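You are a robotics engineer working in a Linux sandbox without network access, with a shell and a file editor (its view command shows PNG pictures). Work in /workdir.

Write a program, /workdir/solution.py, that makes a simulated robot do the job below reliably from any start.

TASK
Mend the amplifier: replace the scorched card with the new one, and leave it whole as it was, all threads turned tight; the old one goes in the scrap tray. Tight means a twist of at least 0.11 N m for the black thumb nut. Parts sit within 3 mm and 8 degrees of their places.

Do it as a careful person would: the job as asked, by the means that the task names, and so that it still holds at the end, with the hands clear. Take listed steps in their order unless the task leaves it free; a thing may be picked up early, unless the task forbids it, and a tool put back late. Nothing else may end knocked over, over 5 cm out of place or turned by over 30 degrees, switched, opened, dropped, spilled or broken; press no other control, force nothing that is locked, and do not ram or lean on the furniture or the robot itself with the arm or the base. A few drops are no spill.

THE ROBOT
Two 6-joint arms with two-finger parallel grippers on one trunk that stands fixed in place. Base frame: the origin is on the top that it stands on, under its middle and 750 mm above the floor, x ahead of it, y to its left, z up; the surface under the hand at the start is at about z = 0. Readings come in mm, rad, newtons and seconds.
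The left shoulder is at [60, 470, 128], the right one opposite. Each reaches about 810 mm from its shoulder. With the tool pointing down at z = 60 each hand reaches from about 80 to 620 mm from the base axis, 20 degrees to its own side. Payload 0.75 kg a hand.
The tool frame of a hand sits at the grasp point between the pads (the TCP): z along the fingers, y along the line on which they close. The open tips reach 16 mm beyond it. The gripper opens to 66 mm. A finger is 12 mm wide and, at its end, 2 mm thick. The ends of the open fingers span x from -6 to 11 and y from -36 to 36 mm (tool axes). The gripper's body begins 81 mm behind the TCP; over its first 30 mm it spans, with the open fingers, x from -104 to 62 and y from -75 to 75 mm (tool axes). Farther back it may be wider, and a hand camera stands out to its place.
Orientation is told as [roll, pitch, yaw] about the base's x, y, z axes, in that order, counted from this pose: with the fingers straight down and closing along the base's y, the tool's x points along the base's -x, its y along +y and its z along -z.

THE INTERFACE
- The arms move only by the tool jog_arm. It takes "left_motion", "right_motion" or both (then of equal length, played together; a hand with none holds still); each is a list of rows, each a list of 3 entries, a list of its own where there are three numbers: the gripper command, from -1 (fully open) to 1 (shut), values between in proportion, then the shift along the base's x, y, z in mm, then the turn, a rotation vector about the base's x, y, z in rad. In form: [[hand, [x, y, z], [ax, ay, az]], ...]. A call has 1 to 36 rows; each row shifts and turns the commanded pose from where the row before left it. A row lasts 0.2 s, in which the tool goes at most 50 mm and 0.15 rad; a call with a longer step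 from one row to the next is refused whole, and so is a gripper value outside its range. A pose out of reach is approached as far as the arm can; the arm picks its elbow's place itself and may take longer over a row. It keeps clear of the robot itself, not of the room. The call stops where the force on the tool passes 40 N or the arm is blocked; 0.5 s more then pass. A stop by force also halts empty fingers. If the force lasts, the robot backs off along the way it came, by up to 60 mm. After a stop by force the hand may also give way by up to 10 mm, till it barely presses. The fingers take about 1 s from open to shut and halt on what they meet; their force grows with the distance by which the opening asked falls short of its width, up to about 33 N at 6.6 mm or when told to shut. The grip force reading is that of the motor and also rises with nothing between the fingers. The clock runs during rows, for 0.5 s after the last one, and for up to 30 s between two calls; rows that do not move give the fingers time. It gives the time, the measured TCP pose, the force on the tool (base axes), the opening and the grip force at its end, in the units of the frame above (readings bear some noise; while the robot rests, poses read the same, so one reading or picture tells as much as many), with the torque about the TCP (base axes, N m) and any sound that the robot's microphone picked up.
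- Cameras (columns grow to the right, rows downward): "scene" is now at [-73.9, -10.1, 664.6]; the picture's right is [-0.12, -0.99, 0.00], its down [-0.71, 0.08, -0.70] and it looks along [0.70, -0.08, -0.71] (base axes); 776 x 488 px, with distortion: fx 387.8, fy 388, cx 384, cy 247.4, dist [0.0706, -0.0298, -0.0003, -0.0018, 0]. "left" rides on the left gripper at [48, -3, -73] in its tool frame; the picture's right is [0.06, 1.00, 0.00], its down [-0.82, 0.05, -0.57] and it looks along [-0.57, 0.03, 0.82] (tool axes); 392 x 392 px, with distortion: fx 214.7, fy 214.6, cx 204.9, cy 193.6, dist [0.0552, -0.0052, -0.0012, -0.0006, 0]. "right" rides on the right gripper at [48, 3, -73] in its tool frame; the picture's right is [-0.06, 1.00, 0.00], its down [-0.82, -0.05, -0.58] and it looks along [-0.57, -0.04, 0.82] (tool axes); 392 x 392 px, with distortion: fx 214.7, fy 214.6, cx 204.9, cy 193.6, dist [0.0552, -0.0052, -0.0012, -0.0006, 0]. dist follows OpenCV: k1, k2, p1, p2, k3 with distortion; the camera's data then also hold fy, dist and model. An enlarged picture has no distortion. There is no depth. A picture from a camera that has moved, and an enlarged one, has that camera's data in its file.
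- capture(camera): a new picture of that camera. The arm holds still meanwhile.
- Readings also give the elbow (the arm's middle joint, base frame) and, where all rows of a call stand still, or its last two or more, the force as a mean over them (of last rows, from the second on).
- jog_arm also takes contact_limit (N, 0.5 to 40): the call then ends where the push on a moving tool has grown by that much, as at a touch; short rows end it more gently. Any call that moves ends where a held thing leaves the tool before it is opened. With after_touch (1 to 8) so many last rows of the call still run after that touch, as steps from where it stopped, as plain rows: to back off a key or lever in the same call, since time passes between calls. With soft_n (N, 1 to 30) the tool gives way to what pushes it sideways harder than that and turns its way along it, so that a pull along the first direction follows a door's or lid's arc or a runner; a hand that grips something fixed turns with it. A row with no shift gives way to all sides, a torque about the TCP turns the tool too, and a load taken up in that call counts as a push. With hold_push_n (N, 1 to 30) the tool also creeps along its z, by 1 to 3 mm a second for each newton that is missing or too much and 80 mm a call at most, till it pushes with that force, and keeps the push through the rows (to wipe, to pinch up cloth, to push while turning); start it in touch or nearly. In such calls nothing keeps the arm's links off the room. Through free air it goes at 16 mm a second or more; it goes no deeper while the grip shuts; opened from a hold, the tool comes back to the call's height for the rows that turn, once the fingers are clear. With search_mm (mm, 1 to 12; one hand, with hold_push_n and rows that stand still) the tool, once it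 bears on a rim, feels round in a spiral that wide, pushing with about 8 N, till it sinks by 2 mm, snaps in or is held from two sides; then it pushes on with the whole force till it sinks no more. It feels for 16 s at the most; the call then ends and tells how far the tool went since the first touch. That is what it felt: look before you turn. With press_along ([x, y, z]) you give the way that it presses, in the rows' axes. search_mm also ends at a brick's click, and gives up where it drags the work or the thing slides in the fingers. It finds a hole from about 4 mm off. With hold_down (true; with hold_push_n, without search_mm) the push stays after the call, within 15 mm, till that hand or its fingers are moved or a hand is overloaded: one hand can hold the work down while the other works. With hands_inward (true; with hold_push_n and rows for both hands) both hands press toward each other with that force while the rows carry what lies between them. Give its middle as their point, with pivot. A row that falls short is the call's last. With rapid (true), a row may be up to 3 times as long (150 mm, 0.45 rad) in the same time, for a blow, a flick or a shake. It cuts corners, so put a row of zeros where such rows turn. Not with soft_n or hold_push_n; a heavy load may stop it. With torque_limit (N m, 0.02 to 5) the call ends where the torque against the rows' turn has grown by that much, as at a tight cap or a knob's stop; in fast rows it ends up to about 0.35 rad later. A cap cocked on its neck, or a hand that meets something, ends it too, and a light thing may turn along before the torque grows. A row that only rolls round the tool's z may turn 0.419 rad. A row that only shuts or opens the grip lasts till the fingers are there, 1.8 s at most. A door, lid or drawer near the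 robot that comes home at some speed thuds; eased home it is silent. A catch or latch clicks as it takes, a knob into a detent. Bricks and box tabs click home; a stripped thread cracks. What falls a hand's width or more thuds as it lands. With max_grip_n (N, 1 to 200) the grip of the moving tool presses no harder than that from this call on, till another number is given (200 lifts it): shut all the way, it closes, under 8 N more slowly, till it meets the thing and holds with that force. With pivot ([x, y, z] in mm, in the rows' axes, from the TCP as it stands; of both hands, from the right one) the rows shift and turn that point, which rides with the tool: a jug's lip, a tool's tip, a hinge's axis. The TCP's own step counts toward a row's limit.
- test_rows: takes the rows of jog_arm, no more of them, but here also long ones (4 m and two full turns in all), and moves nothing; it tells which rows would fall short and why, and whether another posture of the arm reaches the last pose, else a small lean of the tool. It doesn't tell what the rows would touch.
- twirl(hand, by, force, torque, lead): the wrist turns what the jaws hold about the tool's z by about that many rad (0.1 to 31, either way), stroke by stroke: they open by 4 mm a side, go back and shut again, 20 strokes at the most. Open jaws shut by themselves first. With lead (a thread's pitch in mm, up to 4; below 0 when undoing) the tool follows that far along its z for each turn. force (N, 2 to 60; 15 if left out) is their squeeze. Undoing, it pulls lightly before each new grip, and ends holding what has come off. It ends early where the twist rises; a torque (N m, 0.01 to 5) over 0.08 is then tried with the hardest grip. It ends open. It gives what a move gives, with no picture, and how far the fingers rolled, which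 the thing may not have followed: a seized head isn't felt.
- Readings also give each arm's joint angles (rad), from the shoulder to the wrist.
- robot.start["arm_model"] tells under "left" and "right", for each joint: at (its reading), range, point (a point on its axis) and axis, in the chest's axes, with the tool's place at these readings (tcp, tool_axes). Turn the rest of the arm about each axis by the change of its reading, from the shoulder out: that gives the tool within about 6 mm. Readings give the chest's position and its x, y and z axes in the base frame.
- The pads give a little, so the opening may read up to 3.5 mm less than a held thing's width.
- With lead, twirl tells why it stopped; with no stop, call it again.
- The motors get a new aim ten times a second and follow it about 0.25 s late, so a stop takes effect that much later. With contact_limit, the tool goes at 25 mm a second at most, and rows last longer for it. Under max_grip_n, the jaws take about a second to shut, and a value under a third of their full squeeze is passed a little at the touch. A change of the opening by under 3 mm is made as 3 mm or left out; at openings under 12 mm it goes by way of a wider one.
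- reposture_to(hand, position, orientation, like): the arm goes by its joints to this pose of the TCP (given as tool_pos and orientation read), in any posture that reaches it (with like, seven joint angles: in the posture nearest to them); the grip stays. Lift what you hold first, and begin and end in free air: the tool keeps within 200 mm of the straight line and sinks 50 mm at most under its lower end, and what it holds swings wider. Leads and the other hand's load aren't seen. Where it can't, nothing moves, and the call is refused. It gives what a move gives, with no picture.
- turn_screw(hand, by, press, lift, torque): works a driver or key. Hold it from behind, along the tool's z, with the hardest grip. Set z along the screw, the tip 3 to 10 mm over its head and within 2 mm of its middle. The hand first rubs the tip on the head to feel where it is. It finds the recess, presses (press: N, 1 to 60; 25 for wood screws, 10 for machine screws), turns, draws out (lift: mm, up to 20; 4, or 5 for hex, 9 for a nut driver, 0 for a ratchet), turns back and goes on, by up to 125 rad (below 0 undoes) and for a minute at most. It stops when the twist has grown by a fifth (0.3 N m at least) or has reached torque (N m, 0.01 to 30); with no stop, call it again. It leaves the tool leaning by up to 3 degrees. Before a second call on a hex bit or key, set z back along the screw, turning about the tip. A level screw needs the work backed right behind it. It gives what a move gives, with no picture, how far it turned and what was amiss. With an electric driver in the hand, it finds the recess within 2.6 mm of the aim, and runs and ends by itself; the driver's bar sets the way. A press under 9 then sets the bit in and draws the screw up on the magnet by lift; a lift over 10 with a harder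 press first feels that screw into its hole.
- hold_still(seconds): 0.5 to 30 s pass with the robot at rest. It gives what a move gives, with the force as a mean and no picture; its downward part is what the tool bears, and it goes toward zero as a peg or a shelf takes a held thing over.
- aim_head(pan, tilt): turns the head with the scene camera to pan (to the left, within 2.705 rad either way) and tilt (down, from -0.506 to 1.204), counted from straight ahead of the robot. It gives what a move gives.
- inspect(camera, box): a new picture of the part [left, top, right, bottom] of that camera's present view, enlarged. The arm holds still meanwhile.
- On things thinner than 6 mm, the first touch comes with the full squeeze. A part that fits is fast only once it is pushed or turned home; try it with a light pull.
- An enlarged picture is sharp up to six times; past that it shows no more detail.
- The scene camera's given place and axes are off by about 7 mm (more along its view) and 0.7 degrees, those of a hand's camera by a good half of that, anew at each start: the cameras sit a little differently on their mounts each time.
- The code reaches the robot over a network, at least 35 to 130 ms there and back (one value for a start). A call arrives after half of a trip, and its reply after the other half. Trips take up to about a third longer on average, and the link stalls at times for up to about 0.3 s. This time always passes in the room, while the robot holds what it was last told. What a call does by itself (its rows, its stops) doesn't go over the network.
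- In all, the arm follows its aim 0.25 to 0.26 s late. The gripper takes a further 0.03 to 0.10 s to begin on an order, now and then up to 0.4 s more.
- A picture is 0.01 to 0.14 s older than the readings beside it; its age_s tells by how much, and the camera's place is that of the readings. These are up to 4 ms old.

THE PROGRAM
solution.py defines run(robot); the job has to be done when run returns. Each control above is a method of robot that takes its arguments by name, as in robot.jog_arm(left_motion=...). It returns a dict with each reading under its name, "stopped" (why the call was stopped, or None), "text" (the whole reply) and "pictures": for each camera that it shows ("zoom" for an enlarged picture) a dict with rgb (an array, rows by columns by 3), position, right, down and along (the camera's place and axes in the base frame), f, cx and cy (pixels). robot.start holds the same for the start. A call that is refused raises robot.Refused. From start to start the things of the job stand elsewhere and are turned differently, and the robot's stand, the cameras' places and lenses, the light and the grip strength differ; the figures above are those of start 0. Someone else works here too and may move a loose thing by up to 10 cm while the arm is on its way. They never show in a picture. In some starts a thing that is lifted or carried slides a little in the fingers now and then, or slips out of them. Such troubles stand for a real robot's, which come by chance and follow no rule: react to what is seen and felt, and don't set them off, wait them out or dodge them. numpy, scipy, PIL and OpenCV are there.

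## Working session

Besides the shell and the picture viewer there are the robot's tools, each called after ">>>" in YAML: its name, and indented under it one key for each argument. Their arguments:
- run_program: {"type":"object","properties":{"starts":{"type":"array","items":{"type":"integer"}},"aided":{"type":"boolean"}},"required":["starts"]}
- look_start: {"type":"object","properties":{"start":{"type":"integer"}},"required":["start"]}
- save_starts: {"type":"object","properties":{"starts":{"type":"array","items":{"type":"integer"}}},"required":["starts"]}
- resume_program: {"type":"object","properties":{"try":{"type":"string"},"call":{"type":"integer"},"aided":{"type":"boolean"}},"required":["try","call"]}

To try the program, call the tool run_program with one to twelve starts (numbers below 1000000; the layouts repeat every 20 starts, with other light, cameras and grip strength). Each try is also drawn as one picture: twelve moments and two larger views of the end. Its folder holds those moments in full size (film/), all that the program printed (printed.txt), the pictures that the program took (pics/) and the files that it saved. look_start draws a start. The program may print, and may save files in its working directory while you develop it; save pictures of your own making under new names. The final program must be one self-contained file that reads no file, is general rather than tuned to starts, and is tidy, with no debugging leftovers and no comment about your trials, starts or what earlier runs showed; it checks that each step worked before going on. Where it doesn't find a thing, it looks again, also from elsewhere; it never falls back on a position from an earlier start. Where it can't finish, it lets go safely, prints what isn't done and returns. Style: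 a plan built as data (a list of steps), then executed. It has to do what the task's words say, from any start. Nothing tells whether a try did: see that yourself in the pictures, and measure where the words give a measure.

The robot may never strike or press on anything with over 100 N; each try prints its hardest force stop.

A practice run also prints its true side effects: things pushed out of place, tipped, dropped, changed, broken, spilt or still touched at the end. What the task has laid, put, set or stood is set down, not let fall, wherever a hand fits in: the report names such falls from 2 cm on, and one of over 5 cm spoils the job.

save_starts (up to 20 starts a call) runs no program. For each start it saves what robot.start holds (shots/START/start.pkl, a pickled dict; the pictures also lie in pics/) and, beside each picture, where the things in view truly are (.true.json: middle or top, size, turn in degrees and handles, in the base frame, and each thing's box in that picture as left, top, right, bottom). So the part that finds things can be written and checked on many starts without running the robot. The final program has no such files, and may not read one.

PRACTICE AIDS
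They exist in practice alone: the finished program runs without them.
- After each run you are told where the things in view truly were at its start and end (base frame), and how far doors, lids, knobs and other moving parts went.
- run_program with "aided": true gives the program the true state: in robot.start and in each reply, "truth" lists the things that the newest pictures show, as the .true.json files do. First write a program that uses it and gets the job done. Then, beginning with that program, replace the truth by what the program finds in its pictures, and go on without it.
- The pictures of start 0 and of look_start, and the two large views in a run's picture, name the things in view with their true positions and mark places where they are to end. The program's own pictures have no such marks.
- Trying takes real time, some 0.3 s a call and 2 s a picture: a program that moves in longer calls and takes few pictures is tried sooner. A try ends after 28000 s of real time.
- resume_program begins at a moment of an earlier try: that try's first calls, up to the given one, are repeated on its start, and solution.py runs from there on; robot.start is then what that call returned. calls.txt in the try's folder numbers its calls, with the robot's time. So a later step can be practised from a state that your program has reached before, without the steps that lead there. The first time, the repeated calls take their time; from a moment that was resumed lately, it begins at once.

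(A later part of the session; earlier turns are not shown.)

```bash
cd /workdir; cat src/60_job*
```

```text
# ----------------------------------------------------------------------- job

TRAVEL = 130                                  # the TCP's height on its way from place to place
STROKE = 2 * WRIST_END
HANDOVER = frame((200, 0, 150), turn(Z * np.pi / 2) @ turn(-Y * np.pi / 4)) @ frame((0, 0, -30))
PATCHES = [(20, 190), (190, 60), (20, 400), (-200, 170), (20, -100), (-200, -100), (190, 300)]
LOOKOUTS = [(130, 50), (130, -70), (80, 200), (-70, 190), (0, 340), (-140, 40), (-140, -90),
            (-240, 170)]
PROBES = [(0, 0), (1.4, 0), (-1.4, 0), (0, 1.4), (0, -1.4)]


class Hands:
    """What the robot knows of the bench, and the moves that the steps have in common."""

    def __init__(self, robot):
        self.link = Link(robot)
        self.arms = {side: Arm(self.link, side) for side in ("left", "right")}
        self.parts = make_parts()
        self.amp = None           # the amplifier's pose
        self.head = None          # a picture of the scene camera, with its true pose

    def amplifier(self):
        """The amplifier's shape as it is now."""
        closed = self.parts["lid"].seated
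        shape = Shape() if closed else CASE
        for part in self.parts.values():
            if part.seated and closed == (part.seat[2, 3] > 60):
                shape = shape.plus(part.look.shape, part.seat)
        return shape

    def overview(self, point=None, radius=None):
        """A picture of the scene camera, whole or round a point."""
        eye = self.head.pose
        box = None if point is None else self.head.box_around(carry(inv(eye), point), radius)
        view = self.link.view("scene", box)
        view.pose = eye
        return view

    def relocate(self):
        """Looks with the scene camera where the amplifier is now; returns whether it is seen."""
        view = self.overview(self.amp[:3, 3], 230)
        fit = locate([view], self.amplifier(), inv(view.pose) @ self.amp,
                     (50, 50, 2, 0.01, 0.01, 0.2), (0, 0, 60))
        if fit.share > 0.5:
            pose = view.pose @ fit.pose
            self.amp = flat(*pose[:2, 3], 0, yaw_of(pose))
        return fit.share > 0.5

    def hand_view(self, arm, point=None, radius=None, of=None):
        """A picture of a hand's camera, which knows what the hand's load hides."""
        view = arm.view(point, radius)
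        view.solids = [(inv(arm.mount) @ part.held, part.look.shape.boxes)
                       for part in self.parts.values()
                       if part.side == arm.side and part.held is not None and part is not of]
        return view

    def fix(self, arm, doubt=4):
        """Corrects the arm's pose by where its camera sees the amplifier."""
        view = self.hand_view(arm)
        pivot = carry(inv(self.amp), at_height(arm.pose, 65)[:3, 3])
        fit = locate([view], self.amplifier(), inv(view.pose) @ self.amp,
                     (doubt, doubt, 2 + doubt / 3, 0.04, 0.04, 0.04), pivot)
        if fit.share < 0.4 or fit.matched < 40:
            raise Trouble("the amplifier isn't where it was")
        arm.correct(self.amp @ inv(fit.pose) @ inv(arm.mount))

    def sight(self, part, pose, across, up):
        """The part's pose as its hand sees it, near a given one."""
        look = part.look
        size = norm(look.shape.arrays[0] - look.blob).max()
        view = self.hand_view(self.arms[part.side], carry(pose, look.blob), size + 12, part)
        fit = locate([view], look.shape, inv(view.pose) @ pose,
                     (across, across, up, look.tilt, look.tilt, min(look.swing + 0.004, 0.04)),
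                     look.blob)
        if not is_good(fit, look):
            raise Trouble(f"the {part.name} isn't seen where it should be")
        return view.pose @ fit.pose

    def gauge(self, part):
        """Measures how the part sits in the hand."""
        self.check_hold(part)
        tool = self.arms[part.side].pose
        part.held = inv(tool) @ self.sight(part, tool @ part.held, 2, 2)

    def holds(self, part):
        return part.held is not None and abs(self.arms[part.side].gap - part.width) < 2.5

    def check_hold(self, part):
        if not self.holds(part):
            raise Trouble(f"the {part.name} isn't in the hand")

    def go_home(self, arm):
        if not arm.busy and norm(arm.pose[:3, 3] - arm.home[:3, 3]) > 40:
            arm.travel(arm.home, TRAVEL + 20)

    def arm_for(self, part):
        """The part's arm, with the other one out of its way."""
        if part.side is None:
            part.side = "left" if (self.amp @ part.seat)[1, 3] > 0 else "right"
        self.go_home(self.arms["right" if part.side == "left" else "left"])
        return self.arms[part.side]

    def best_grip(self, part, pose):
        """The part's pose, turned as makes no difference to it, and the handiest grip on it."""
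        arm, half = self.arms[part.side], part.opening / 2
        outline = [(x, side * y, z) for side in (-1, 1) for x, y, z in (
            (-6, half + 3, 16), (11, half + 3, 16), (-10, half + 12, -5), (14, half + 12, -5),
            (-12, half + 20, -25), (17, half + 20, -25), (-20, half + 32, -50), (20, half + 32, -50),
            (-104, 75, -81), (62, 75, -81), (-104, 0, -81), (62, 0, -60))]
        choices = []
        for grip, angle in itertools.product(part.grips, part.turns):
            turned = pose @ spin(Z * angle)
            tool = turned @ grip
            slack = min(*arm.slack(tool), *arm.slack(shifted(tool, Z * 28)))
            inside = np.min([72, 99, 78] - abs(carry(inv(self.amp) @ tool, outline)), axis=1)
            outward = tool[:3, 0] @ (arm.chain.points[0] - tool[:3, 3]) / 600
            choices.append((20 * (slack < 0) - 4 * min(slack, 0.3) + np.maximum(inside, 0).sum()
                            + 6 * lean_of(grip @ frame(axes=FINGERS_DOWN)) + abs(angle)
                            + 0.3 * outward, turned, grip))
        return min(choices, key=lambda choice: choice[0])[1:]

    def loose(self, part, view, near, radius):
        """The poses outside the amplifier at which a picture shows the part."""
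        return [pose for pose in recognise(view, part.look, near, radius, 4)
                if np.any(abs((inv(self.amp) @ pose)[:2, 3]) > (70, 100))]

    def hints(self, part):
        """Poses near which a loose part may stand, the likeliest first."""
        arm = self.arms[part.side]
        if part.place is not None:
            yield arm.as_true(part.place)
        for x, y in PATCHES:
            self.go_home(arm)
            patch = self.amp @ frame((x, arm.sign * y, 4))
            yield from self.loose(part, self.overview(patch[:3, 3], 170), patch, 170)[:1]
        for x, y in LOOKOUTS:
            patch = self.amp @ frame((x, arm.sign * y, 4))
            arm.travel(pointing_down(patch[:3, 3] + (-10, 0, TRAVEL + 30)), TRAVEL + 30)
            yield from self.loose(part, self.hand_view(arm), patch, 130)[:1]

    def find(self, part):
        """Brings the part's hand over it, wherever it stands loose, and returns its pose."""
        arm = self.arm_for(part)
        for pose in self.hints(part):
            for _ in range(3):
                hint, grip = self.best_grip(part, pose)
                arm.travel(at_height(hint @ grip, TRAVEL + part.look.size - 10), TRAVEL)
                view = self.hand_view(arm, carry(hint, part.look.blob), 100 + part.look.size)
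                poses = self.loose(part, view, hint, 110)
                if not poses:
                    break
                pose = min(poses, key=lambda found: norm(found[:2, 3] - hint[:2, 3]) // 20)
                miss = difference(hint, pose)
                if norm(miss[:2]) < 25 and abs(wrap(miss[5], part.period)) < 0.4:
                    return pose
        raise Trouble(f"the {part.name} is nowhere to be seen")

    def close_on(self, part, pose, goal):
        """Goes the last way to a grip on the part and shuts the fingers."""
        arm = self.arms[part.side]
        arm.move(goal, 7)
        arm.settle(goal, FAIR)
        arm.jaws(0)
        part.held = inv(arm.pose) @ pose
        self.check_hold(part)

    def let_go(self, part):
        """Opens the fingers and lifts them clear."""
        arm = self.arms[part.side]
        arm.jaws(part.opening)
        part.held = None
        arm.move(shifted(arm.pose, Z * 20), 10)

    def hold(self, part):
        """The arm that holds the loose part; picks it up if it is not in the hand."""
        arm = self.arm_for(part)
        if not self.holds(part):
            part.held = None
            arm.jaws(part.opening)
            pose, grip = self.best_grip(part, self.find(part))
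            part.place = arm.as_read(pose)
            arm.travel(shifted(pose @ grip, Z * 28), TRAVEL)
            pose = self.sight(part, pose, 4, 2)
            arm.move(shifted(pose @ grip, Z * 12), 8)
            pose = self.sight(part, pose, 2, 1)
            self.close_on(part, pose, pose @ grip)
            arm.move(shifted(arm.pose, Z * 26), 7, free=False)
            self.gauge(part)
        return arm

    def over_seat(self, part, goal):
        """Brings the part's hand just over a pose at the amplifier, looking as it comes down."""
        arm = self.arm_for(part)
        arm.travel(at_height(goal, TRAVEL), TRAVEL)
        self.fix(arm, 8)
        arm.move(goal, 15)
        self.fix(arm)
        return arm

    def grasp(self, part, wrist=None, rise=0):
        """Takes hold of a seated part; of a nut, with the wrist at an angle."""
        seat = shifted(self.amp @ part.seat, Z * rise)
        self.arm_for(part).jaws(part.opening)
        arm = self.over_seat(part, shifted(seat @ part.grips[0], Z * 18))
        if wrist is not None:
            arm.glide(arm.turning_wrist(wrist))
            seat = flat(*seat[:3, 3], heading(arm.pose))
        self.close_on(part, seat, seat @ part.grips[0])
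        return arm

    def rises(self, arm, lift, pace=4):
        """Lifts the hand a little; whether it has followed or is held back."""
        start = arm.pose
        for extra in (0, 2):
            arm.move(shifted(start, Z * (lift + extra)), pace, free=False)
            if arm.pose[2, 3] - start[2, 3] > max(lift / 2, lift - 6):
                return True
        return False

    def set_down(self, part, spot):
        """Lowers the held part onto a spot until that bears it, and lets go."""
        arm, goal = self.arms[part.side], spot @ inv(part.held)
        arm.travel(shifted(goal, Z * 14), TRAVEL)
        self.check_hold(part)
        for depth in (4, 8, 12, 16):
            arm.move(shifted(goal, -Z * depth), 4, free=False)
            if arm.pose[2, 3] > goal[2, 3] - depth + 2.5:
                break
        part.place = arm.as_read(arm.pose @ part.held)
        self.let_go(part)

    def height(self, part):
        """How far the held part is above its seat."""
        return (self.arms[part.side].pose @ part.held)[2, 3] - part.seat[2, 3]

    def aim(self, part, height, probe=(0, 0)):
        """The tool pose that has the held part so far over its seat."""
        return shifted(self.amp @ part.seat, (*probe, height)) @ inv(part.held)

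    def engage(self, part):
        """Lowers the held part onto its pins or into its socket; returns where it went in."""
        arm = self.arms[part.side]
        for probe in PROBES:
            above = self.aim(part, part.lead + 2, probe)
            arm.move(above, 5)
            arm.settle(above, FINE)
            arm.move(self.aim(part, part.lead - 7, probe), 2.5, free=False)
            if self.height(part) > part.lead - 4:
                arm.rub(6)
            if self.height(part) < part.lead - 4:
                return probe
            self.rises(arm, 5)
        raise Trouble(f"the {part.name} doesn't go onto its seat")

    def check_seat(self, part, tolerance):
        """Looks whether the part, let go of, is down on its seat."""
        seat = self.amp @ part.seat
        if self.sight(part, seat, 0.8, 4)[2, 3] - seat[2, 3] > tolerance:
            raise Trouble(f"the {part.name} stands too high")


class Job(Hands):
    """The steps. Each can be begun again after a trouble."""

    def get_ready(self):
        for arm in self.arms.values():
            arm.reposture(arm.home)
        look = Look(self.amplifier(), "blue", (0, 0, 66), 80, 50, np.pi / 2, 120)
        for pan in (0, 0.4, -0.4):
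            self.link.call("aim_head", pan=pan, tilt=0.95)
            self.head, ahead = self.link.view("scene"), flat(340, 450 * pan, 0)
            poses = recognise(self.overview(ahead[:3, 3], 260), look, ahead, 220, up=8)
            if poses:
                break
        else:
            raise Trouble("the amplifier is nowhere to be seen")
        self.amp = flat(*poses[0][:2, 3], 0, yaw_of(poses[0]))
        self.head.pose = self.amp @ inv(poses[0]) @ self.head.pose
        for arm in self.arms.values():
            arm.travel(pointing_down(carry(self.amp, (-120, arm.sign * 320, 150))), 150)
            arm.calibrate()
            arm.travel(pointing_down(carry(self.amp, (-30, arm.sign * 70, 160))), 160)
            self.fix(arm, 16)
            self.go_home(arm)

    def unscrew(self, nut):
        arm = self.grasp(nut, WRIST_END)
        arm.glide(arm.rolling(-1, 0.12) + arm.rolling(1 - STROKE))
        for stroke in range(2, 13):
            arm.glide(arm.gripping(31) + arm.rows(shifted(arm.command, Z * 0.75))
                      + arm.rolling(STROKE) + arm.gripping(0) + arm.rolling(-STROKE))
            self.check_hold(nut)
            if stroke >= 7:
                nut.held = inv(arm.pose) @ flat(*(self.amp @ nut.seat)[:2, 3], 71, heading(arm.pose))
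                if self.rises(arm, 5):
                    nut.seated = False
                    self.rises(arm, 10)
                    return
                arm.glide(arm.turning_wrist(-WRIST_END))
        raise Trouble(f"the {nut.name} doesn't come off")

    def lift_off(self, part):
        if not self.rises(self.grasp(part), part.lead + 8):
            raise Trouble(f"the {part.name} doesn't come off")
        self.check_hold(part)
        part.seated = False

    def put_aside(self, part):
        arm, view = self.hold(part), self.overview()
        for x, y, z in part.spots:
            spot = self.amp @ frame((x, arm.sign * y, z))
            if is_plain(view, spot, *part.room):
                self.set_down(part, spot)
                self.sight(part, arm.as_true(part.place), 3, 1)
                return
        raise Trouble(f"there is no room for the {part.name}")

    def pull_out(self, card):
        """The left hand holds the amplifier down by its transformer while the right one pulls."""
        rest = self.parts["transformer"]
        goal = self.amp @ rest.seat @ rest.grips[0]
        self.arm_for(rest).jaws(0)
        helper = self.over_seat(rest, shifted(goal, Z * 12))
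        helper.move(shifted(goal, -Z * 4), 4, free=False)
        helper.push(helper.pose, -Z * 22)
        helper.busy = True
        arm = self.grasp(card)
        start = arm.pose
        for force in range(3, 31, 2):
            arm.push(at_height(start, arm.pose[2, 3] + 0.5), Z * force)
            if self.height(card) > card.lead:
                break
        self.check_hold(card)
        self.fix(arm)
        if self.height(card) < card.lead - 3:
            raise Trouble("the card doesn't come out of its socket")
        card.seated = helper.busy = False
        arm.move(self.aim(card, max(45, self.height(card))), 8, free=False)
        helper.move(shifted(helper.pose, (0, 10, 30)), 8, free=False)

    def scrap(self, card):
        arm, tray = self.hold(card), self.parts["scrap tray"]
        pose = self.best_grip(tray, self.find(tray))[0]
        self.set_down(card, flat(*pose[:2, 3], 9, yaw_of(pose)))
        arm.move(shifted(arm.pose, Z * 40))
        view = arm.view()
        floor = view.project(carry(inv(view.pose), grid(pose @ frame((0, 0, 12)), 40, 52, 2)))
        dark = (sample(view.tone("red", 1), floor) < 25) & (sample(view.hidden, floor) < 0.5)
        if dark.sum() < 100:
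            raise Trouble("the scorched card isn't in the scrap tray")

    def hand_over(self, card):
        """The left hand picks the new card up by its back, and the right takes it by its top."""
        lying, taker = self.parts["lying card"], self.arms[card.side]
        giver = self.hold(lying)
        if lean_of(lying.held @ frame(axes=FINGERS_DOWN)) > 0.18:
            self.put_aside(lying)
            self.hold(lying)
        giver.travel(HANDOVER @ inv(lying.held @ LYING), 160)
        self.gauge(lying)
        pose = giver.pose @ lying.held @ LYING
        taker.jaws(card.opening)
        taker.travel(pose @ card.grips[0] @ frame((0, 0, -45)), 190)
        pose = self.sight(card, pose, 5, 4)
        taker.move(pose @ card.grips[0] @ frame((0, 0, -20)), 10)
        pose = self.sight(card, pose, 2, 2)
        self.close_on(card, pose, pose @ card.grips[0])
        giver.jaws(66)
        lying.held = None
        giver.move(giver.pose @ frame((0, 0, -70)))
        self.gauge(card)

    def plug_in(self, card):
        if not self.holds(card):
            card.held = None
            self.hand_over(card)
        arm = self.over_seat(card, self.aim(card, card.lead + 12))
        self.gauge(card)
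        arm.move(self.aim(card, card.lead + 3), 8)
        self.fix(arm)
        self.link.heard = ""
        self.engage(card)
        for force in range(5, 31, 2):
            arm.push(shifted(arm.pose, -Z * 0.5), -Z * force)
            if "snap" in self.link.heard:
                break
        else:
            if self.rises(arm, 5):
                raise Trouble("the card doesn't snap home")
        card.seated = True
        self.let_go(card)
        self.check_seat(card, 2)

    def put_on(self, part):
        """Lowers the bar onto its pins or the lid onto its studs."""
        arm = self.arm_for(part)
        if part.name == "lid":
            if not self.holds(part):
                self.over_seat(part, shifted(self.amp @ part.seat @ part.grips[0], Z * 13))
            self.hold(part)
            arm.travel(self.aim(part, part.lead + 6), TRAVEL)
        else:
            self.hold(part)
            self.over_seat(part, self.aim(part, part.lead + 5))
        self.gauge(part)
        arm.move(self.aim(part, -4, self.engage(part)), 3, free=False)
        if self.height(part) > 2.5:
            raise Trouble(f"the {part.name} doesn't go all the way down")
        part.seated = True
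        self.let_go(part)
        self.check_seat(part, 3)

    def start_thread(self, nut):
        self.hold(nut)
        arm = self.over_seat(nut, self.aim(nut, nut.lead + 8))
        self.gauge(nut)
        stud = (self.amp @ nut.seat)[:3, 3]
        for probe in PROBES:
            arm.glide(arm.turning_wrist(-WRIST_END))
            above = pointing_down(stud + (*probe, nut.lead + 1.5), heading(arm.pose))
            above = above @ frame(-nut.held[:3, 3])
            arm.move(above, 5)
            arm.settle(above, FINE)
            arm.move(shifted(above, -Z * 8), 3, free=False)
            arm.glide(arm.rolling(WRIST_END - arm.joints[5]))
            if not self.rises(arm, 5):
                nut.seated = True
                return self.let_go(nut)
        raise Trouble(f"the {nut.name} doesn't take the thread")

    def tighten(self, nut):
        arm = self.grasp(nut, -WRIST_END, 2.5)
        for stroke in range(10):
            rate = 0.418 if stroke < 5 else 0.17
            if arm.send(arm.rolling(WRIST_END - arm.joints[5], rate), torque_limit=0.06):
                arm.glide(arm.easing() + arm.gripping(31) + arm.rolling(-arm.joints[5])
                          + arm.gripping(0) + arm.rolling(-0.8, 0.12))
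                self.check_hold(nut)
                if arm.send(arm.rolling(2.4, 0.15), torque_limit=0.14):
                    break
            arm.glide(arm.gripping(31) + arm.rolling(-WRIST_END - arm.joints[5]) + arm.gripping(0))
            self.check_hold(nut)
        else:
            raise Trouble(f"the {nut.name} doesn't get tight")
        self.let_go(nut)
        arm.reposture(at_height(self.amp @ nut.seat @ nut.grips[0], 112))
        self.fix(arm)
        self.check_seat(nut, 1.5)

    def stand_clear(self):
        for arm in self.arms.values():
            self.go_home(arm)
        if not self.relocate():
            raise Trouble("the amplifier doesn't look whole")

    def recover(self):
        """Takes the hands out of the work, with what they hold loose, and looks afresh."""
        loads = {}
        for part in self.parts.values():
            if self.holds(part) and not part.seated:
                loads[part.side] = part
            else:
                part.held = None
        for arm in sorted(self.arms.values(), key=lambda arm: (arm.side in loads, arm.busy)):
            arm.busy = False
            if arm.side not in loads:
                arm.jaws(max(arm.gap + 8, 36) if arm.grip > 0 else arm.gap)
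                arm.move(arm.pose @ frame((0, 0, -25)), 8, free=False)
            arm.move(arm.reachable(at_height(arm.pose, max(arm.pose[2, 3], TRAVEL + 20))), 15,
                     free=False)
            self.go_home(arm)
            arm.reposture(arm.home)
        if self.amp is not None:
            self.relocate()

    def give_up(self):
        """Sets down what the hands hold, and takes them out of the work."""
        self.recover()
        for part in self.parts.values():
            if self.holds(part):
                arm = self.arms[part.side]
                self.set_down(part, self.amp @ frame((-70, arm.sign * 310, 5)))
                self.go_home(arm)
```

```bash
cd /workdir; cat src/70_plan*; cat dev/mk.py dev/full.py dev/sec.sh dev/env.py dev/ed.py; ls dev
```

```text
# ---------------------------------------------------------------------- plan

class Step(NamedTuple):
    words: str
    action: object
    part: str = None


PLAN = [
    Step("find the amplifier", Job.get_ready),
    *[step for nut in NUTS for step in (Step(f"undo the {nut}", Job.unscrew, nut),
                                        Step(f"put the {nut} aside", Job.put_aside, nut))],
    Step("lift off the lid", Job.lift_off, "lid"),
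    Step("put the lid aside", Job.put_aside, "lid"),
    Step("lift off the retainer bar", Job.lift_off, "bar"),
    Step("put the retainer bar aside", Job.put_aside, "bar"),
    Step("pull out the scorched card", Job.pull_out, "scorched card"),
    Step("put the scorched card in the scrap tray", Job.scrap, "scorched card"),
    Step("plug in the new card", Job.plug_in, "new card"),
    Step("put the retainer bar on", Job.put_on, "bar"),
    Step("put the lid on", Job.put_on, "lid"),
    *[step for nut in NUTS for step in (Step(f"start the {nut}", Job.start_thread, nut),
                                        Step(f"tighten the {nut}", Job.tighten, nut))],
    Step("stand clear and look the amplifier over", Job.stand_clear),
]
ATTEMPTS = 4


def perform(job, step, troubles):
    """Tries a step until it has worked; returns whether it has."""
    for attempt in range(ATTEMPTS):
        try:
            if attempt:
                job.recover()
            step.action(job, *[job.parts[step.part]] if step.part else [])
            return True
        except troubles as trouble:
            print(f"Trouble while trying to {step.words}: {trouble}")
    return False


def run(robot):
    job, troubles = Job(robot), (Trouble, robot.Refused)
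    for done, step in enumerate(PLAN):
        if not perform(job, step, troubles):
            print("Not done:", "; ".join(step.words for step in PLAN[done:]))
            try:
                job.give_up()
            except troubles as trouble:
                print("The hands could not be cleared:", trouble)
            return
    print("The amplifier is mended.")
# usage: mk.py [extra.py|-] [run step]   -> solution.py (dev build);  mk.py final -> clean build
import sys,glob,pickle,zlib,base64
txt=''.join(open(f).read() for f in sorted(glob.glob('/workdir/src/*.py')))
if sys.argv[1:]!=['final']:
    if len(sys.argv)>2:
        d=glob.glob('/workdir/runs/%s*'%sys.argv[2])[0]
        st=pickle.load(open(d+'/states.pkl','rb'))[int(sys.argv[3])]
        txt+='STATE=%r\n'%base64.b64encode(zlib.compress(st))
        print('resume',d.split('/')[-1],'call',pickle.loads(st)['calls'])
    txt+=open('/workdir/dev/full.py').read()
    if len(sys.argv)>1 and sys.argv[1]!='-': txt+=open(sys.argv[1]).read()
compile(txt,'s','exec')
open('/workdir/solution.py','w').write(txt)
import pickle, builtins, base64, zlib, time, traceback
def print(*a):
    with open('out.txt','a') as f: builtins.print(*[str(x).replace('np.float64','') for x in a],file=f)
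np.set_printoptions(precision=1,suppress=True,linewidth=200)
LOG=[]; OFFSET=0; STATES={}; STATE=globals().get('STATE'); T0=time.time(); JOB=[None]
def ncalls(): return OFFSET+len(LOG)
_call=Link.call
def _logged(self,control,**kw):
    try: r=_call(self,control,**kw)
    except Exception as e:
        print(ncalls(),'REFUSED',control,e); raise
    LOG.append((ncalls()+1,control,kw,dict(r),{k:v for k,v in self.readings.items() if k not in('pictures','truth','text','arm_model')}))
    if r.get('stopped'): print(ncalls(),'STOPPED',r['stopped'][:70])
    if r.get('heard'): print(ncalls(),'SOUND',r['heard'])
    return r
Link.call=_logged
_view=Arm.view
def _view2(self,*a):
    v=_view(self,*a); LOG[-1][3].update(cam=v.pose.copy(),mount=self.mount.copy(),gap=self.gap,side=self.side); return v
Arm.view=_view2
_ov=Hands.overview
def _ov2(self,*a):
    v=_ov(self,*a); LOG[-1][3].update(eye=v.pose.copy()); return v
Hands.overview=_ov2
DEG=np.array([1,1,1,57.3,57.3,57.3])
_locate=locate
def locate(views,shape,expected,doubt,pivot=(0,0,0),count=3):
    f=_locate(views,shape,expected,doubt,pivot,count)
    import sys; who=sys._getframe(1); name=who.f_code.co_name
    if name=='sight': name=sys._getframe(2).f_code.co_name+':'+who.f_locals['part'].name
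    LOG[-1][3].update(fit=f.pose,expected=expected,doubt=doubt,pivot=pivot,rows=shape.rows,boxes=shape.boxes,solids=views[0].solids,who=name)
    print(ncalls(),' ',name,round(f.matched),'%.2f'%f.share,difference(expected,f.pose,pivot)*DEG); return f
_rec=recognise; _good=is_good; FITS=[]
def is_good(f,l): FITS.append('%d/%.2f'%(f.matched,f.share)); return _good(f,l)
def recognise(view,look,near,radius,count=3,up=2.5):
    FITS.clear(); r=_rec(view,look,near,radius,count,up)
    print(ncalls(),'  recognise',look.tone,' '.join(FITS[:5]),[(p[:3,3],round(np.degrees(yaw_of(p)))) for p in r[:1]],'near',near[:3,3]); return r
def truth(name,near=None):
    T=JOB[0].link.readings.get('truth',[]); key={'new':'new card','lyi':'new card','sco':'scorched','lid':'lid','bar':'bar','scr':'scrap tray'}.get(name[:3],'nut')
    T=[t for t in T if key in t['name'] and 'centre' in t]
    if near is not None: T=sorted(T,key=lambda t:norm(np.array(t['centre'])-near))[:1]
    return ' '.join('%s y%d t%d'%(np.array(t['centre']),t['yaw'],t['tilt']) for t in T)
def say(a,t=''):
    j=JOB[0]; h=[p for p in j.parts.values() if p.side==a.side and p.held is not None]
    print(ncalls(),t,a.side[0],a.pose[:3,3],'q6 %.2f'%a.joints[5],'gap',a.gap,'F',a.read('force'),*(['est',(a.pose@h[0].held)[:3,3],'true',truth(h[0].name,a.pose[:3,3])] if h else []))
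def traced(cls,name,fn):
    f=getattr(cls,name)
    def g(self,*a,**k):
        r=f(self,*a,**k); fn(self,r,*a,**k); return r
    setattr(cls,name,g)
traced(Arm,'push',lambda s,r,g,F:say(s,'  push %.0f amp %s'%(F[2],[(t['centre'],t['tilt']) for t in s.link.readings.get('truth',[]) if 'bench' in t['name']])))
traced(Arm,'rub',lambda s,r,*a:say(s,'  rub'))
traced(Arm,'settle',lambda s,r,*a,**k:say(s,'  settle %.1f'%r))
traced(Arm,'move',lambda s,r,g,pace=25,free=True:None if free else say(s,'  move to z %.1f'%g[2,3]))
traced(Hands,'close_on',lambda s,r,p,*a:say(s.arms[p.side],'  grip'))
_plain=is_plain
def is_plain(view,pose,hx,hy):
    r=_plain(view,pose,hx,hy)
    if not r: print(ncalls(),'  not plain',pose[:3,3])
    return r
FIELDS=('side','seated','place','held')
def dump_state(job,tag):
    arms={s:({k:v for k,v in vars(a).items() if k not in('link','chain','lens')},vars(a.chain)) for s,a in job.arms.items()}
    def lens(v): return None if v is None else dict(focal=v.focal,centre=v.centre,dist=v.dist,pose=v.pose,shape=v.rgb.shape)
    STATES[tag]=pickle.dumps(dict(calls=ncalls(),step=tag,arms=arms,lens={s:lens(a.lens) for s,a in job.arms.items()},head=lens(job.head),amp=job.amp,
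        parts={n:{k:getattr(p,k) for k in FIELDS} for n,p in job.parts.items()},readings={k:v for k,v in job.link.readings.items() if k not in('pictures','text','arm_model')}))
    pickle.dump(STATES,open('states.pkl','wb'))
def load_state(robot):
    global OFFSET
    s=pickle.loads(zlib.decompress(base64.b64decode(STATE))); OFFSET=s['calls']
    def lens(d):
        v=object.__new__(View); vars(v).update(d); v.rgb=np.zeros(d['shape']); return v
    job=object.__new__(Job); job.link=Link(robot); job.link.readings=s['readings']; job.amp=s['amp']; job.head=lens(s['head']); job.arms={}; job.parts=make_parts()
    for side,(av,cv) in s['arms'].items():
        a=object.__new__(Arm); vars(a).update(av); a.link=job.link; a.chain=object.__new__(Chain); vars(a.chain).update(cv); a.lens=lens(s['lens'][side]); job.arms[side]=a
    for n,d in s['parts'].items(): vars(job.parts[n]).update(d)
    for a in job.arms.values(): a.busy=False
    return job,s['step']
def run(robot):
    job,first=load_state(robot) if STATE else (Job(robot),0); JOB[0]=job; troubles=(Trouble,robot.Refused)
    try:
        for k,step in enumerate(globals().get('DEVPLAN',PLAN)):
            if k<first: continue
            if k>=globals().get('LAST',99): break
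            if k: dump_state(job,k)
            print('== %d %s | call %d t %.0f real %.0f'%(k,step.words,ncalls(),job.link.readings['time_s'],time.time()-T0))
            if not perform(job,step,troubles):
                print('GAVE UP'); builtins.print('GAVE UP at',step.words); job.give_up(); return
        print('== END call %d t %.0f real %.0f'%(ncalls(),job.link.readings['time_s'],time.time()-T0))
    except Exception:
        print(traceback.format_exc()); raise
    finally:
        pickle.dump((robot.start,LOG),open('log.pkl','wb'))

_send=Arm.send
def _send2(self,rows,**o):
    r=_send(self,rows,**o)
    if o: print(ncalls(),'  roll',len(rows),o,'q6 %.2f'%self.joints[5],'M',self.read('moment')[2],'stop' if r else '',truth('nut',self.pose[:3,3]))
    return r
Arm.send=_send2
# usage: sec.sh run start from to   -> out.txt from step "from" up to step "to"
awk -v a=$3 -v b=$4 '/^== [0-9]/{s=$2} s>=a && s<b' runs/$1_start$2/out.txt | grep -v "move to z 2[01][0-9]\.\|move to z 15[0-9]\." | sed 's/  */ /g; s/\[ /[/g; s/ \]/]/g' | cut -c1-${W:-175}
import glob as _g
for _f in sorted(_g.glob('/workdir/src/*.py'))+['/workdir/dev/dbg.py']:
    exec(compile(open(_f).read(),_f,'exec'))
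def sub(f,a,b):
    import glob
    f=glob.glob('/workdir/src/%s*.py'%f)[0]
    t=open(f).read(); assert t.count(a)==1,(f,a,t.count(a)); open(f,'w').write(t.replace(a,b))
an.py
arm0.py
base.py
dbg.py
dev.py
e1.py
e10.py
e11.py
e12.py
e13.py
e2.py
e3.py
e4.py
e5.py
e6.py
e7.py
e8.py
e9.py
ed.py
env.py
fit0.py
full.py
kin.py
mk.py
mont.py
proto.py
r1.py
sec.sh
x1.py
```

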